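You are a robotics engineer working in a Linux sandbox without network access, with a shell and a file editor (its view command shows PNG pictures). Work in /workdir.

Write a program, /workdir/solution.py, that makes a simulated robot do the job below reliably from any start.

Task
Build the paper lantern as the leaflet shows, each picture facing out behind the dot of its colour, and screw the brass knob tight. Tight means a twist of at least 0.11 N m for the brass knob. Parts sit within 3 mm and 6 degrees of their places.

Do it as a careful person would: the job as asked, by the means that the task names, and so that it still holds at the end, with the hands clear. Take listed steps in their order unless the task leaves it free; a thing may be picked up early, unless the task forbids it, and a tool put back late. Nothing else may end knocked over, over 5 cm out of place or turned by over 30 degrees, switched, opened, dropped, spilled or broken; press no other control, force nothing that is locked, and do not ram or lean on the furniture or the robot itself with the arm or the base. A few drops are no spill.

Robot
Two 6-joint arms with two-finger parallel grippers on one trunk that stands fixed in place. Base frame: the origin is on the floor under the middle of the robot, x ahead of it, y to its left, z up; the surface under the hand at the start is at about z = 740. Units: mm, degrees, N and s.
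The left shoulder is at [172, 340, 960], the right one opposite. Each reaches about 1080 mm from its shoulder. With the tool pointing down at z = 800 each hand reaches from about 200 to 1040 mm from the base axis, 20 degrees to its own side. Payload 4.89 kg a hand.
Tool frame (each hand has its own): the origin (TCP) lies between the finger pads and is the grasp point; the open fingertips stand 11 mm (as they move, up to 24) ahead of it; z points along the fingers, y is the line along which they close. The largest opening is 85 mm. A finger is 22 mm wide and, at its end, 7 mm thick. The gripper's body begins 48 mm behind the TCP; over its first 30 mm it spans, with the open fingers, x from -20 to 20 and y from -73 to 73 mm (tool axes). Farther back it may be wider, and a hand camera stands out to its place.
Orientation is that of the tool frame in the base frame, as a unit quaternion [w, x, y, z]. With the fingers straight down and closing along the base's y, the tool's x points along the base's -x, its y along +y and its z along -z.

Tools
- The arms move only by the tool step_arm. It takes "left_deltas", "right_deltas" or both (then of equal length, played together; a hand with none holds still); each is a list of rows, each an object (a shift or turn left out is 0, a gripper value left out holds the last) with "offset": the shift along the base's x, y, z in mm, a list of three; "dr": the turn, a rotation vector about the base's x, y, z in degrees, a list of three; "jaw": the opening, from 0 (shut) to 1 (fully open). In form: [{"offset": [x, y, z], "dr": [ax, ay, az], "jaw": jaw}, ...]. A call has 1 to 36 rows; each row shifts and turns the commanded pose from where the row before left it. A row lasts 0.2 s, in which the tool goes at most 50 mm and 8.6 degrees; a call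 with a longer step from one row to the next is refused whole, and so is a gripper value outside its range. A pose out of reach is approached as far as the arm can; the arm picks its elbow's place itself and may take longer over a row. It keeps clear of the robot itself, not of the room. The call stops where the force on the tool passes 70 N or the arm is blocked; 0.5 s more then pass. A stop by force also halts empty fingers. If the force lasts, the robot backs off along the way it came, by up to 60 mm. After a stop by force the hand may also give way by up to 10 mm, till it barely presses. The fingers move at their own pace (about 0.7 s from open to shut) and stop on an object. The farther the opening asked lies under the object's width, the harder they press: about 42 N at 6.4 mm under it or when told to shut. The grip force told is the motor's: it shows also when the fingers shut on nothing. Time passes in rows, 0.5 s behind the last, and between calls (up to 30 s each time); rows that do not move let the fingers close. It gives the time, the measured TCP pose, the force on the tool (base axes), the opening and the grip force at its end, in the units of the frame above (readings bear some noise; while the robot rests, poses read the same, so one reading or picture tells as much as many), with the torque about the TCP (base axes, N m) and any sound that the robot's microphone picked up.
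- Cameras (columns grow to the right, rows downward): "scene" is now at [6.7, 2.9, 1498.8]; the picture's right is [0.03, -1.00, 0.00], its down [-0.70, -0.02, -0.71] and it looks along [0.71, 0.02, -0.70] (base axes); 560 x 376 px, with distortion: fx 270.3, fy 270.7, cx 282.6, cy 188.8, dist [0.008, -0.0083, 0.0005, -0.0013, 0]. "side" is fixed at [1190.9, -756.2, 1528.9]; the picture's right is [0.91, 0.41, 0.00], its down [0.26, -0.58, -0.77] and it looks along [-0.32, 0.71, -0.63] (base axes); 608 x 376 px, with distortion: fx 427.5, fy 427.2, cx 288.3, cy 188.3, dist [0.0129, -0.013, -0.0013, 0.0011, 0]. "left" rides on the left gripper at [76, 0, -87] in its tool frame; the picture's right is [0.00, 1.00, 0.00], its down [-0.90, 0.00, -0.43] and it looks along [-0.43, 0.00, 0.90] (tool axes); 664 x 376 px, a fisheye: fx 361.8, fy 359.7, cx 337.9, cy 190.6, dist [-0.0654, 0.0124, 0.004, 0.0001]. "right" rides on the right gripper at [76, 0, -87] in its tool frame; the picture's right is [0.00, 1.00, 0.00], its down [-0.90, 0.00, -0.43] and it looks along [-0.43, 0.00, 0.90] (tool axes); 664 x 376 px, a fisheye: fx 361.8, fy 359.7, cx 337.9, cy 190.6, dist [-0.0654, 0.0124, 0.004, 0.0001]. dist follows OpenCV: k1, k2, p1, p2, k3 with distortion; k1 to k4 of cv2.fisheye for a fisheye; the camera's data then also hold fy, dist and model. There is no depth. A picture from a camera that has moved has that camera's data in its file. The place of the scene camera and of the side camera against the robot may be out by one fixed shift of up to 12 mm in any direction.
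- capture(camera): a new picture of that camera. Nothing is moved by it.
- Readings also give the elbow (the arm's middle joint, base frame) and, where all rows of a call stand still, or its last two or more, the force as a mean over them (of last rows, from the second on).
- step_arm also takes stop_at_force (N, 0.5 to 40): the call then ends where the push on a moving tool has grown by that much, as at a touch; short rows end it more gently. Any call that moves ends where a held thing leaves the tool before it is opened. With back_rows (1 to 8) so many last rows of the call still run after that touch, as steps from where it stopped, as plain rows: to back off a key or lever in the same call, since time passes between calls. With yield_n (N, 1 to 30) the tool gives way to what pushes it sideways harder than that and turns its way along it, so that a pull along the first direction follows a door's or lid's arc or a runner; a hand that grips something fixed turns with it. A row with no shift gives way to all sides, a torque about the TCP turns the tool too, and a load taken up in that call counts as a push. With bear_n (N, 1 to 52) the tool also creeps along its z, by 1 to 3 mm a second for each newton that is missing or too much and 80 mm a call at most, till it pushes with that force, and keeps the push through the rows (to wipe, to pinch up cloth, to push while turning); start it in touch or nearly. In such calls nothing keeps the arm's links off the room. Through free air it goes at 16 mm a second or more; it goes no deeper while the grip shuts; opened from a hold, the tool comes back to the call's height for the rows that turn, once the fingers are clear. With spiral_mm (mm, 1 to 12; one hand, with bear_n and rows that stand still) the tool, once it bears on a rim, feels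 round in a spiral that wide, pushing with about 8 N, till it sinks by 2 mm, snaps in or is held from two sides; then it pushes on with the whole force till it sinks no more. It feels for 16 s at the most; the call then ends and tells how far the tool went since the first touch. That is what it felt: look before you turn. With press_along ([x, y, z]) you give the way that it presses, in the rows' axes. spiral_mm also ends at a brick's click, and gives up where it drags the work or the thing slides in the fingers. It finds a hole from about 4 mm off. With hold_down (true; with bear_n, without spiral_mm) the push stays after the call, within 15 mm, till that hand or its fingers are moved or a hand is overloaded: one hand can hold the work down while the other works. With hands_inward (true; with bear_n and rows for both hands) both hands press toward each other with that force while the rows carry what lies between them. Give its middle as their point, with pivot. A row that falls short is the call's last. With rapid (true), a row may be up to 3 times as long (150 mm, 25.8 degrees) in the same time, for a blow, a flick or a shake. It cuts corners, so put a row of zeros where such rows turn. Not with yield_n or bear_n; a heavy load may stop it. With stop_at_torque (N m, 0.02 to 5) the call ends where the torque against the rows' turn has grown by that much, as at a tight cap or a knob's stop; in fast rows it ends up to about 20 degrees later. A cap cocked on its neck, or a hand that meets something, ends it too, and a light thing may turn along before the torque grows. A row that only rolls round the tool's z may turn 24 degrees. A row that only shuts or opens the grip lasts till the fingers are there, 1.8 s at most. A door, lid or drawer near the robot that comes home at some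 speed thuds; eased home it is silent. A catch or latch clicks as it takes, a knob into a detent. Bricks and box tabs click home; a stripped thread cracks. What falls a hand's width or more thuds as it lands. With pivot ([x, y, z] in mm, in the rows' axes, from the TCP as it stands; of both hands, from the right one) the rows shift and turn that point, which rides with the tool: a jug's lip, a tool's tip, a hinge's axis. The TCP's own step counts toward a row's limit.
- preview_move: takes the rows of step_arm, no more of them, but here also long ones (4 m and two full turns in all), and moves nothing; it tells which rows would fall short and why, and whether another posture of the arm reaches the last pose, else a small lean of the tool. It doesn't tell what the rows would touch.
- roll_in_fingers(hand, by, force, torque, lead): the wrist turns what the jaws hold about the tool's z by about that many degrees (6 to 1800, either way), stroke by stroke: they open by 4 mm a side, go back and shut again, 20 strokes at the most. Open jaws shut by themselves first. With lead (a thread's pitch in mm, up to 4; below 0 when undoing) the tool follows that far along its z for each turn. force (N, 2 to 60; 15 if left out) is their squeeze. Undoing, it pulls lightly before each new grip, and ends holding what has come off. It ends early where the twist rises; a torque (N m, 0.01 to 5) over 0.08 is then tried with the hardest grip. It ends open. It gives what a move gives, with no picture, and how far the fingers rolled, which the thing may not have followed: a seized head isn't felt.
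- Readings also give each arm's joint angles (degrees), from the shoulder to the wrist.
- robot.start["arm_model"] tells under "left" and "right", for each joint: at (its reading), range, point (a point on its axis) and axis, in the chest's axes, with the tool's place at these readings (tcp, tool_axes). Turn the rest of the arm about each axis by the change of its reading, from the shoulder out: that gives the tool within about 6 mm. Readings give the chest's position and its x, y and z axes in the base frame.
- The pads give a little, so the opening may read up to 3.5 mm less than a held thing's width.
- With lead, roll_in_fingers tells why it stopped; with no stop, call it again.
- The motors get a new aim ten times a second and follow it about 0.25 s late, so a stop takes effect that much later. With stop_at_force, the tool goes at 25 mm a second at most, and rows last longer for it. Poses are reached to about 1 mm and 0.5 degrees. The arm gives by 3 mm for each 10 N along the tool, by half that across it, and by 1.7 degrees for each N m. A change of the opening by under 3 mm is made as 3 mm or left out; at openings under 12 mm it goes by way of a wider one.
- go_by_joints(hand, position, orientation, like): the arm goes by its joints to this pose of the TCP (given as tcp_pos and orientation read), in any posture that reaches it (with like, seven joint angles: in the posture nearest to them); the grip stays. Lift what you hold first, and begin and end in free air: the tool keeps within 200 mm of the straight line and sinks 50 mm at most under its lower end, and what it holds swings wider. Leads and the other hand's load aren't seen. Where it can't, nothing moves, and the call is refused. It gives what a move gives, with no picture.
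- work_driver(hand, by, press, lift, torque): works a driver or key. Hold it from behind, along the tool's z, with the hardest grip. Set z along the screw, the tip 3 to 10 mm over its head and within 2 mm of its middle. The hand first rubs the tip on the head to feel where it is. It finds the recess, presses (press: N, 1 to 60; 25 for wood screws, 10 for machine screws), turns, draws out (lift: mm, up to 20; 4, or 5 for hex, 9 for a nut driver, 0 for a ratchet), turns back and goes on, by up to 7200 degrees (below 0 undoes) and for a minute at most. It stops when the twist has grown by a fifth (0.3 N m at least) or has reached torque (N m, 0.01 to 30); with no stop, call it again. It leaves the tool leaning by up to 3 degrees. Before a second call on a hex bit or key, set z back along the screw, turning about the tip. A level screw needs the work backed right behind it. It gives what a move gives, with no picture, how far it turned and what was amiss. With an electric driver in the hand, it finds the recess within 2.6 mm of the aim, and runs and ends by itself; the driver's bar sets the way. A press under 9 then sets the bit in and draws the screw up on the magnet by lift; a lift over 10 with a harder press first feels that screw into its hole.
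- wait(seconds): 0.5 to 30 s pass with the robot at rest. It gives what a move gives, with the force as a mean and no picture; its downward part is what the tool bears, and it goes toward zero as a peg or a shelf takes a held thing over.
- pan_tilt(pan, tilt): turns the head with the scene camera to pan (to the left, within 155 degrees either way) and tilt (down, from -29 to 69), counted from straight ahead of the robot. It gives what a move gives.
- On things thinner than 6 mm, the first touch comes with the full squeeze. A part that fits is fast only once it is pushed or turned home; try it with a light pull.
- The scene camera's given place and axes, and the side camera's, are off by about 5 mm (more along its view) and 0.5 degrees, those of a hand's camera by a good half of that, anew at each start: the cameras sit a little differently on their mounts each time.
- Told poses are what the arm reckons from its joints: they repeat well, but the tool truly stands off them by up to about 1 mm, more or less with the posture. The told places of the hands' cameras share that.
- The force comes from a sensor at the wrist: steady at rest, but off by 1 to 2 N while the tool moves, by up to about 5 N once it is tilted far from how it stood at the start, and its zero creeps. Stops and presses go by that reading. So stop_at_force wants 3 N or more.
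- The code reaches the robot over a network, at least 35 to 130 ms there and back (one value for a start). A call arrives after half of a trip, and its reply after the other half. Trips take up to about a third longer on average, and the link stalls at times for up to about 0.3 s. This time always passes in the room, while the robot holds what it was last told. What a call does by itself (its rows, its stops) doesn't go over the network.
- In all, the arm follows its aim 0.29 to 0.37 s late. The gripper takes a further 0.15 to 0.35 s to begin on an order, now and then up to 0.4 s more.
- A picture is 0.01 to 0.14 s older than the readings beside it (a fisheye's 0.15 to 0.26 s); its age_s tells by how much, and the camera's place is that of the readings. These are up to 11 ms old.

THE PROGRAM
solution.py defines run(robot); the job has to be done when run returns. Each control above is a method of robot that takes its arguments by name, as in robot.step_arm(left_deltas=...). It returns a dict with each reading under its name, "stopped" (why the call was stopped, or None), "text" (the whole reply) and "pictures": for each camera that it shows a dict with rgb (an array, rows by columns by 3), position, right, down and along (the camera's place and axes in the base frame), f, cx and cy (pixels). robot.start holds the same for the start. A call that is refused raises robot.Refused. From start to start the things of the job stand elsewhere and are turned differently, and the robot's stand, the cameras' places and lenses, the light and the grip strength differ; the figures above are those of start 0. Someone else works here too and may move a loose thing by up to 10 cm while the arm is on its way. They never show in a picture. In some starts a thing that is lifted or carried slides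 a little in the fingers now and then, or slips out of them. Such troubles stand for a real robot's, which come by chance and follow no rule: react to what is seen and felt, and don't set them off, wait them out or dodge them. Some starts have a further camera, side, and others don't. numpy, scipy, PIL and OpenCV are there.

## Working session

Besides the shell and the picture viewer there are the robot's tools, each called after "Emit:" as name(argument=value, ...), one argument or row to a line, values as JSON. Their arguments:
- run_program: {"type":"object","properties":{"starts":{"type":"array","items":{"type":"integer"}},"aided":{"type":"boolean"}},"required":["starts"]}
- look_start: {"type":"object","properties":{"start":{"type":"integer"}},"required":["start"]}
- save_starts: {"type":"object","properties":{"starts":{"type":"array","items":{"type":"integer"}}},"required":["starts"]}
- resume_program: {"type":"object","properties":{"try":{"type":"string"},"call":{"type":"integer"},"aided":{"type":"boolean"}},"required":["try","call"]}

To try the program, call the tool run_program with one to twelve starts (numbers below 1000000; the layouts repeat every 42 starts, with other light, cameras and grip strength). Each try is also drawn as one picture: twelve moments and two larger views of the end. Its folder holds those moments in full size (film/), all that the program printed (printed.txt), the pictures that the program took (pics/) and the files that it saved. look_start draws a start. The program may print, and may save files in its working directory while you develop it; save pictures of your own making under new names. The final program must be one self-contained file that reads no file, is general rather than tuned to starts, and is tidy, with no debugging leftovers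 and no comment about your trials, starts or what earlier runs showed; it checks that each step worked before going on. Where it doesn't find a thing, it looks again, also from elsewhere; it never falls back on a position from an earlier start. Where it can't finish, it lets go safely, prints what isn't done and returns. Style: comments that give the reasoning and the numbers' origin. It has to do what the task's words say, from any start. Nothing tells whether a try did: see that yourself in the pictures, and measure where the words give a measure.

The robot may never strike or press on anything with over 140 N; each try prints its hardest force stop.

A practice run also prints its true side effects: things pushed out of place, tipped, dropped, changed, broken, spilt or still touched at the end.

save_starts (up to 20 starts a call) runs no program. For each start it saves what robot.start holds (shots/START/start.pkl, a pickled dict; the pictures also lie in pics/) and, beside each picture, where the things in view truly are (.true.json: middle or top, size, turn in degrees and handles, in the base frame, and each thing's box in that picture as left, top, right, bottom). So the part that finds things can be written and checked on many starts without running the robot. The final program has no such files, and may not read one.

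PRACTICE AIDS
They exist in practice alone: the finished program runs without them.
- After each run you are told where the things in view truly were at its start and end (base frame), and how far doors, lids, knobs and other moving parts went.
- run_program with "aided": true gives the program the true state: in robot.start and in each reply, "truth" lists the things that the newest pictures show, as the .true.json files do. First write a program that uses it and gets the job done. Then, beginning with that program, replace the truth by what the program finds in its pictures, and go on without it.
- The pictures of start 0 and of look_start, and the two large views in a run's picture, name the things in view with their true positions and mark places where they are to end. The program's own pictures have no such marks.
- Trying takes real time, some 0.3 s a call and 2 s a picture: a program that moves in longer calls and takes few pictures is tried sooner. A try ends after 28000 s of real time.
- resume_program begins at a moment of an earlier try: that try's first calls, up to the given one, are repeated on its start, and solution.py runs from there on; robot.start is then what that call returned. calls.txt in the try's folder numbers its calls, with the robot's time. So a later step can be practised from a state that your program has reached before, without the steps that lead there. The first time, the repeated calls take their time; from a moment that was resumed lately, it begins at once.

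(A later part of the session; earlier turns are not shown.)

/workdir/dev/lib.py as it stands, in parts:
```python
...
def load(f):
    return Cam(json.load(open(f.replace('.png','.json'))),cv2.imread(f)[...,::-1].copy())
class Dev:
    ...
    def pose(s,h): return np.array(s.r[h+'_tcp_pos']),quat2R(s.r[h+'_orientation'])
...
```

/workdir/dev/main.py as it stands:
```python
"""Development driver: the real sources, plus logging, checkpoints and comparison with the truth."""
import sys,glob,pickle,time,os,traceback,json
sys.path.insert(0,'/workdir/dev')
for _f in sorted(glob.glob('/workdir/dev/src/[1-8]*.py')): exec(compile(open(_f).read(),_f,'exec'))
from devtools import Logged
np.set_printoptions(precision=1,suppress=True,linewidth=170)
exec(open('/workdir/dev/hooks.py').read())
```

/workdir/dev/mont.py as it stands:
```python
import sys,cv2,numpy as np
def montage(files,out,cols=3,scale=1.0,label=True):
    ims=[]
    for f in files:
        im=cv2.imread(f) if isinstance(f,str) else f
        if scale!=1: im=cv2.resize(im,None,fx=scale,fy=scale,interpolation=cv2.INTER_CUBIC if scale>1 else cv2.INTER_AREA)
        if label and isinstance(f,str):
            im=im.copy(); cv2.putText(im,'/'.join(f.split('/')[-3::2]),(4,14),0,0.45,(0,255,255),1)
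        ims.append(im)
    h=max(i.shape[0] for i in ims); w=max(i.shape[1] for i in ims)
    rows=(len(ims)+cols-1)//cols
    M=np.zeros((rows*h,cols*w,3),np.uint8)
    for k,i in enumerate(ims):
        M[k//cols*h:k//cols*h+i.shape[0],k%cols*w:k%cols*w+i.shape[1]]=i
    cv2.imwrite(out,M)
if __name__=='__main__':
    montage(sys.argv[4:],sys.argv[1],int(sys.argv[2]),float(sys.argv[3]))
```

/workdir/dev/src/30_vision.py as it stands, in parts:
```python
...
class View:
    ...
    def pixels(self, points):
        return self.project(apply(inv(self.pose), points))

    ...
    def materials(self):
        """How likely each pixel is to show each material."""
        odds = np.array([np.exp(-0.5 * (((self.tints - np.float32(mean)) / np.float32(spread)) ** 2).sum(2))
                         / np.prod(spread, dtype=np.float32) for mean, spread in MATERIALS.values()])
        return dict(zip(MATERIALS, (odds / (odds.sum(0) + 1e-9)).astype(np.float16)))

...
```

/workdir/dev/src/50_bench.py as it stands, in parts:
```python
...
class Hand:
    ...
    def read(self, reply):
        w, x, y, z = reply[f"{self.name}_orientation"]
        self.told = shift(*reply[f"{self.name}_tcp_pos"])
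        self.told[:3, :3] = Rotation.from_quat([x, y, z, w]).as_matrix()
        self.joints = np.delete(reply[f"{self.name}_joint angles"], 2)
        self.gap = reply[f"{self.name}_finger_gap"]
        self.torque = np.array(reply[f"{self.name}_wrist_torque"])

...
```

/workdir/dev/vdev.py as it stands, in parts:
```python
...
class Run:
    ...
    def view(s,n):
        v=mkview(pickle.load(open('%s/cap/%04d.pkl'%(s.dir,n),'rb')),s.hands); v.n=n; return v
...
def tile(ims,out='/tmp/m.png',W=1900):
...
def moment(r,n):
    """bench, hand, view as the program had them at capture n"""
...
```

Emit:
run_program(
  starts=[1176,1177,1178,1179,1180,1181],
  aided=true,
)

```text
start 1176: the program ran to its end; ended at 862 s after 404 calls; force stops 0; side effects: none; picture: runs/035_start1176/film.png
truly, at the start (base frame, mm): battery candle middle [693.0, 188.0, 765.0], turned -18.0 degrees; frosted glass chimney middle [765.0, 368.0, 773.0], turned -50.0 degrees; grooved post middle [923.0, 459.0, 812.0], turned 81.0 degrees; grooved post middle [874.0, 467.0, 812.0], turned -9.0 degrees; grooved post middle [825.0, 475.0, 812.0], turned -99.0 degrees; grooved post middle [775.0, 483.0, 812.0], turned -9.0 degrees; yellow ginkgo panel middle [799.0, -343.0, 800.0], turned 89.0 degrees; red maple panel middle [711.0, -398.0, 800.0], turned 99.0 degrees; green bamboo panel middle [797.0, -451.0, 800.0], turned 89.0 degrees; purple violet panel middle [694.0, -291.0, 800.0], turned 99.0 degrees; top frame middle [1047.0, -208.0, 745.0], turned -6.0 degrees; lantern lid middle [650.0, 454.0, 757.0], turned -12.0 degrees; brass knob middle [773.0, 149.0, 751.0], turned 65.0 degrees; panel holder middle [702.0, -345.0, 754.0], turned 99.0 degrees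; panel holder middle [798.0, -397.0, 754.0], turned 89.0 degrees; leaflet middle [524.0, -43.0, 873.0], turned 87.0 degrees
truly, at the end (base frame, mm): battery candle middle [848.0, 0.0, 785.0], turned -18.0 degrees; frosted glass chimney middle [850.0, -2.0, 791.0], turned -90.0 degrees; grooved post middle [898.0, -48.0, 812.0], turned 90.0 degrees; grooved post middle [802.0, -48.0, 812.0], turned 0.0 degrees; grooved post middle [802.0, 48.0, 812.0], turned -90.0 degrees; grooved post middle [898.0, 48.0, 812.0], turned 180.0 degrees; yellow ginkgo panel middle [865.0, -243.0, 742.0], turned -164.0 degrees; red maple panel middle [1062.0, 52.0, 742.0], turned 15.0 degrees; green bamboo panel middle [802.0, 0.0, 812.0], turned -90.0 degrees; purple violet panel middle [850.0, -48.0, 812.0], turned 0.0 degrees; top frame middle [1047.0, -208.0, 745.0], turned -6.0 degrees; lantern lid middle [650.0, 454.0, 757.0], turned -12.0 degrees; brass knob middle [773.0, 149.0, 751.0], turned 65.0 degrees
Trying again: the post has left the fingers.
Trying again: the green panel has left the fingers.
Trying again: the purple panel has left the fingers.
Trying again: the red panel has left the fingers.
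GAVE UP red panel no hand can bring the red panel to its place
Trying again: the yellow panel has left the fingers.
GAVE UP yellow panel no hand can bring the yellow panel to its place
The lantern is built and its knob is tight.
calls 404 clock 862 real 828 cpu 75

start 1177: the program ran to its end; ended at 748 s after 361 calls; force stops 0; side effects: none; picture: runs/035_start1177/film.png
truly, at the start (base frame, mm): battery candle middle [641.0, -157.0, 765.0], turned 63.0 degrees; frosted glass chimney middle [563.0, 135.0, 773.0], turned -43.0 degrees; grooved post middle [629.0, 368.0, 812.0], turned 79.0 degrees; grooved post middle [579.0, 377.0, 812.0], turned -11.0 degrees; grooved post middle [530.0, 387.0, 812.0], turned -101.0 degrees; grooved post middle [481.0, 396.0, 812.0], turned -11.0 degrees; yellow ginkgo panel middle [720.0, -416.0, 800.0], turned 87.0 degrees; red maple panel middle [622.0, -387.0, 800.0], turned 88.0 degrees; green bamboo panel middle [714.0, -524.0, 800.0], turned 87.0 degrees; purple violet panel middle [626.0, -279.0, 800.0], turned 88.0 degrees; top frame middle [784.0, -239.0, 745.0], turned -8.0 degrees; lantern lid middle [877.0, 287.0, 757.0], turned 98.0 degrees; brass knob middle [773.0, 138.0, 751.0], turned -155.0 degrees; panel holder middle [624.0, -333.0, 754.0], turned 88.0 degrees; panel holder middle [717.0, -470.0, 754.0], turned 87.0 degrees; post holder middle [555.0, 382.0, 749.0], turned 79.0 degrees
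truly, at the end (base frame, mm): battery candle middle [749.0, -50.0, 784.0], turned 83.0 degrees; frosted glass chimney middle [751.0, -50.0, 791.0], turned -62.0 degrees; grooved post middle [798.0, -98.0, 812.0], turned 90.0 degrees; grooved post middle [702.0, -98.0, 812.0], turned 0.0 degrees; grooved post middle [798.0, -2.0, 812.0], turned -180.0 degrees; grooved post middle [702.0, -2.0, 812.0], turned -90.0 degrees; yellow ginkgo panel middle [873.0, -316.0, 749.0], turned 101.0 degrees; red maple panel middle [621.0, -379.0, 807.0], turned 87.0 degrees; green bamboo panel middle [703.0, -51.0, 812.0], turned -90.0 degrees; purple violet panel middle [564.0, -268.0, 759.0], turned 71.0 degrees; top frame middle [784.0, -239.0, 745.0], turned -8.0 degrees; lantern lid middle [877.0, 287.0, 757.0], turned 98.0 degrees; brass knob middle [773.0, 138.0, 751.0], turned -155.0 degrees; post holder middle [555.0, 382.0, 749.0], turned 79.0 degrees
Trying again: the green panel has left the fingers.
Trying again: the purple panel has left the fingers.
GAVE UP purple panel the purple panel is nowhere to be seen
Trying again: the red panel has left the fingers.
GAVE UP red panel the red panel is not where it was
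Trying again: the yellow panel has left the fingers.
GAVE UP yellow panel the yellow panel is not where it was
The lantern is built and its knob is tight.
calls 361 clock 748 real 695 cpu 64

start 1178: the program ran to its end; ended at 1373 s after 632 calls; force stops 0; side effects: none; picture: runs/035_start1178/film.png
truly, at the start (base frame, mm): battery candle middle [673.0, 296.0, 765.0], turned 101.0 degrees; frosted glass chimney middle [560.0, 216.0, 773.0], turned 104.0 degrees; grooved post middle [698.0, 409.0, 812.0], turned 66.0 degrees; grooved post middle [652.0, 430.0, 812.0], turned -24.0 degrees; grooved post middle [606.0, 450.0, 812.0], turned -114.0 degrees; grooved post middle [561.0, 471.0, 812.0], turned -24.0 degrees; yellow ginkgo panel middle [591.0, -239.0, 800.0], turned 96.0 degrees; red maple panel middle [511.0, -252.0, 800.0], turned 92.0 degrees; green bamboo panel middle [603.0, -346.0, 800.0], turned 96.0 degrees; purple violet panel middle [508.0, -144.0, 800.0], turned 92.0 degrees; top frame middle [842.0, -224.0, 745.0], turned -178.0 degrees; lantern lid middle [382.0, 337.0, 757.0], turned 108.0 degrees; brass knob middle [581.0, -13.0, 751.0], turned 116.0 degrees; panel holder middle [598.0, -292.0, 754.0], turned 96.0 degrees; panel holder middle [510.0, -198.0, 754.0], turned 92.0 degrees; post holder middle [629.0, 440.0, 749.0], turned 66.0 degrees
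truly, at the end (base frame, mm): battery candle middle [699.0, 49.0, 783.0], turned 80.0 degrees; frosted glass chimney middle [700.0, 49.0, 791.0], turned 85.0 degrees; grooved post middle [748.0, 2.0, 812.0], turned 90.0 degrees; grooved post middle [748.0, 98.0, 812.0], turned 180.0 degrees; grooved post middle [652.0, 98.0, 812.0], turned -90.0 degrees; grooved post middle [652.0, 2.0, 812.0], turned 0.0 degrees; yellow ginkgo panel middle [748.0, 51.0, 812.0], turned 90.0 degrees; red maple panel middle [700.0, 98.0, 812.0], turned -179.0 degrees; green bamboo panel middle [330.0, -290.0, 742.0], turned -60.0 degrees; purple violet panel middle [496.0, -67.0, 760.0], turned -88.0 degrees; top frame middle [842.0, -224.0, 745.0], turned -178.0 degrees; lantern lid middle [382.0, 337.0, 757.0], turned 108.0 degrees; brass knob middle [581.0, -13.0, 751.0], turned 116.0 degrees
Trying again: the green panel has left the fingers.
Trying again: there is no free way for the green panel.
Trying again: there is no free way for the green panel.
Trying again: there is no free way for the green panel.
Trying again: there is no free way for the green panel.
Trying again: there is no free way for the green panel.
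Trying again: there is no free way for the green panel.
Trying again: there is no free way for the green panel.
Trying again: there is no free way for the green panel.
Trying again: there is no free way for the green panel.
GAVE UP green panel the green panel could not be put in
Trying again: the right arm did not get through: None.
Trying again: the purple panel has left the fingers.
Trying again: the right arm did not get through: None.
Trying again: there is no free way for the purple panel.
Trying again: there is no free way for the purple panel.
Trying again: there is no free way for the purple panel.
Trying again: there is no free way for the purple panel.
Trying again: there is no free way for the purple panel.
Trying again: there is no free way for the purple panel.
Trying again: there is no free way for the purple panel.
GAVE UP purple panel the purple panel could not be put in
Trying again: the red panel has left the fingers.
Trying again: the yellow panel has left the fingers.
The lantern is built and its knob is tight.
calls 632 clock 1373 real 1256 cpu 163

start 1179: the program ran to its end; ended at 652 s after 288 calls; force stops 0; side effects: none; picture: runs/035_start1179/film.png
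truly, at the start (base frame, mm): battery candle middle [569.0, -170.0, 765.0], turned 98.0 degrees; frosted glass chimney middle [805.0, 84.0, 773.0], turned -101.0 degrees; grooved post middle [693.0, 358.0, 812.0], turned 126.0 degrees; grooved post middle [653.0, 328.0, 812.0], turned 36.0 degrees; grooved post middle [612.0, 298.0, 812.0], turned -54.0 degrees; grooved post middle [572.0, 269.0, 812.0], turned 36.0 degrees; yellow ginkgo panel middle [689.0, -419.0, 800.0], turned 93.0 degrees; red maple panel middle [607.0, -510.0, 800.0], turned 93.0 degrees; green bamboo panel middle [694.0, -527.0, 800.0], turned 93.0 degrees; purple violet panel middle [601.0, -402.0, 800.0], turned 93.0 degrees; top frame middle [818.0, -344.0, 745.0], turned -22.0 degrees; lantern lid middle [622.0, 45.0, 757.0], turned -54.0 degrees; brass knob middle [732.0, 28.0, 751.0], turned 169.0 degrees; panel holder middle [604.0, -456.0, 754.0], turned 93.0 degrees; panel holder middle [692.0, -473.0, 754.0], turned 93.0 degrees; post holder middle [632.0, 313.0, 749.0], turned 126.0 degrees
truly, at the end (base frame, mm): battery candle middle [748.0, -100.0, 784.0], turned 117.0 degrees; frosted glass chimney middle [750.0, -99.0, 791.0], turned -102.0 degrees; grooved post middle [702.0, -52.0, 812.0], turned -89.0 degrees; grooved post middle [702.0, -148.0, 812.0], turned 0.0 degrees; grooved post middle [798.0, -52.0, 812.0], turned 180.0 degrees; grooved post middle [798.0, -148.0, 812.0], turned 90.0 degrees; yellow ginkgo panel middle [689.0, -410.0, 809.0], turned 93.0 degrees; red maple panel middle [751.0, -52.0, 812.0], turned -180.0 degrees; green bamboo panel middle [619.0, -295.0, 742.0], turned 72.0 degrees; purple violet panel middle [571.0, -326.0, 762.0],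 turned 136.0 degrees; top frame middle [818.0, -344.0, 745.0], turned -22.0 degrees; lantern lid middle [622.0, 45.0, 757.0], turned -54.0 degrees; brass knob middle [732.0, 28.0, 751.0], turned 169.0 degrees; leaflet middle [412.0, -121.0, 873.0], turned 93.0 degrees
Trying again: the green panel has left the fingers.
GAVE UP green panel no hand can bring the green panel to its place
Trying again: the purple panel has left the fingers.
GAVE UP purple panel the purple panel is not where it was
Trying again: the red panel has left the fingers.
Trying again: the yellow panel has left the fingers.
GAVE UP yellow panel no hand can bring the yellow panel to its place
The lantern is built and its knob is tight.
calls 288 clock 652 real 609 cpu 56

start 1180: the program ran to its end; ended at 787 s after 364 calls; force stops 0; side effects: none; picture: runs/035_start1180/film.png
truly, at the start (base frame, mm): battery candle middle [577.0, 136.0, 765.0], turned 48.0 degrees; frosted glass chimney middle [692.0, 356.0, 773.0], turned -54.0 degrees; grooved post middle [747.0, 440.0, 812.0], turned 66.0 degrees; grooved post middle [701.0, 460.0, 812.0], turned -24.0 degrees; grooved post middle [655.0, 480.0, 812.0], turned -114.0 degrees; grooved post middle [609.0, 500.0, 812.0], turned -24.0 degrees; yellow ginkgo panel middle [687.0, -341.0, 800.0], turned 92.0 degrees; red maple panel middle [604.0, -313.0, 800.0], turned 87.0 degrees; green bamboo panel middle [691.0, -449.0, 800.0], turned 92.0 degrees; purple violet panel middle [610.0, -205.0, 800.0], turned 87.0 degrees; top frame middle [860.0, -340.0, 745.0], turned 150.0 degrees; lantern lid middle [908.0, 198.0, 757.0], turned -153.0 degrees; brass knob middle [682.0, 161.0, 751.0], turned 80.0 degrees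; panel holder middle [607.0, -259.0, 754.0], turned 87.0 degrees; leaflet middle [398.0, 56.0, 873.0], turned 87.0 degrees; panel holder middle [689.0, -395.0, 754.0], turned 92.0 degrees
truly, at the end (base frame, mm): battery candle middle [749.0, 0.0, 784.0], turned 29.0 degrees; frosted glass chimney middle [751.0, 0.0, 791.0], turned -95.0 degrees; grooved post middle [798.0, -48.0, 812.0], turned 90.0 degrees; grooved post middle [798.0, 48.0, 812.0], turned 180.0 degrees; grooved post middle [702.0, -48.0, 812.0], turned 0.0 degrees; grooved post middle [702.0, 48.0, 812.0], turned -90.0 degrees; yellow ginkgo panel middle [763.0, -343.0, 756.0], turned -167.0 degrees; red maple panel middle [657.0, -295.0, 788.0], turned 86.0 degrees; green bamboo panel middle [749.0, -442.0, 759.0], turned 92.0 degrees; purple violet panel middle [640.0, -121.0, 758.0], turned -92.0 degrees; top frame middle [860.0, -340.0, 745.0], turned 150.0 degrees; lantern lid middle [908.0, 198.0, 757.0], turned -153.0 degrees; brass knob middle [682.0, 161.0, 751.0], turned 80.0 degrees
Trying again: the green panel has left the fingers.
GAVE UP green panel a panel's picture cannot be made out
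Trying again: the purple panel has left the fingers.
GAVE UP purple panel the purple panel is not where it was
Trying again: the red panel has left the fingers.
GAVE UP red panel the red panel is not where it was
Trying again: the yellow panel has left the fingers.
GAVE UP yellow panel no hand can bring the yellow panel to its place
The lantern is built and its knob is tight.
calls 364 clock 786 real 720 cpu 64

start 1181: the program ran to its end; ended at 747 s after 401 calls; force stops 0; side effects: none; picture: runs/035_start1181/film.png
truly, at the start (base frame, mm): battery candle middle [616.0, 195.0, 765.0], turned 103.0 degrees; frosted glass chimney middle [728.0, 295.0, 773.0], turned 46.0 degrees; grooved post middle [689.0, 466.0, 812.0], turned 91.0 degrees; grooved post middle [639.0, 465.0, 812.0], turned 1.0 degrees; grooved post middle [589.0, 464.0, 812.0], turned -89.0 degrees; grooved post middle [539.0, 464.0, 812.0], turned 1.0 degrees; yellow ginkgo panel middle [785.0, -316.0, 800.0], turned 84.0 degrees; red maple panel middle [660.0, -323.0, 800.0], turned 84.0 degrees; green bamboo panel middle [773.0, -423.0, 800.0], turned 84.0 degrees; purple violet panel middle [671.0, -216.0, 800.0], turned 84.0 degrees; top frame middle [972.0, -147.0, 745.0], turned -128.0 degrees; lantern lid middle [821.0, 430.0, 757.0], turned 91.0 degrees; brass knob middle [659.0, 133.0, 751.0], turned -169.0 degrees; panel holder middle [665.0, -269.0, 754.0], turned 84.0 degrees; post holder middle [614.0, 465.0, 749.0], turned 91.0 degrees; panel holder middle [779.0, -369.0, 754.0], turned 84.0 degrees
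truly, at the end (base frame, mm): battery candle middle [799.0, 50.0, 784.0], turned 116.0 degrees; frosted glass chimney middle [801.0, 50.0, 791.0], turned 26.0 degrees; grooved post middle [848.0, 2.0, 812.0], turned 90.0 degrees; grooved post middle [752.0, 98.0, 812.0], turned -90.0 degrees; grooved post middle [848.0, 98.0, 812.0], turned 180.0 degrees; grooved post middle [752.0, 2.0, 812.0], turned 0.0 degrees; yellow ginkgo panel middle [881.0, -223.0, 748.0], turned 166.0 degrees; red maple panel middle [600.0, -317.0, 759.0], turned 85.0 degrees; green bamboo panel middle [678.0, -109.0, 742.0], turned 95.0 degrees; purple violet panel middle [716.0, -305.0, 758.0], turned -6.0 degrees; top frame middle [972.0, -147.0, 745.0], turned -128.0 degrees; lantern lid middle [821.0, 430.0, 757.0], turned 91.0 degrees; brass knob middle [659.0, 133.0, 751.0], turned -169.0 degrees
Trying again: the green panel has left the fingers.
GAVE UP green panel no hand can bring the green panel to its place
Trying again: the purple panel has left the fingers.
GAVE UP purple panel no hand can bring the purple panel to its place
Trying again: the red panel has left the fingers.
Trying again: the fingers closed to 0 mm, not on the red panel.
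Trying again: the fingers closed to 0 mm, not on the red panel.
Trying again: the fingers closed to 0 mm, not on the red panel.
Trying again: the fingers closed to 0 mm, not on the red panel.
Trying again: the fingers closed to 0 mm, not on the red panel.
Trying again: the fingers closed to 0 mm, not on the red panel.
Trying again: the fingers closed to 0 mm, not on the red panel.
Trying again: the fingers closed to 0 mm, not on the red panel.
GAVE UP red panel the red panel could not be put in
Trying again: the yellow panel has left the fingers.
Trying again: the yellow panel is not where it was.
GAVE UP yellow panel the yellow panel is not where it was
The lantern is built and its knob is tight.
calls 401 clock 747 real 706 cpu 83
```

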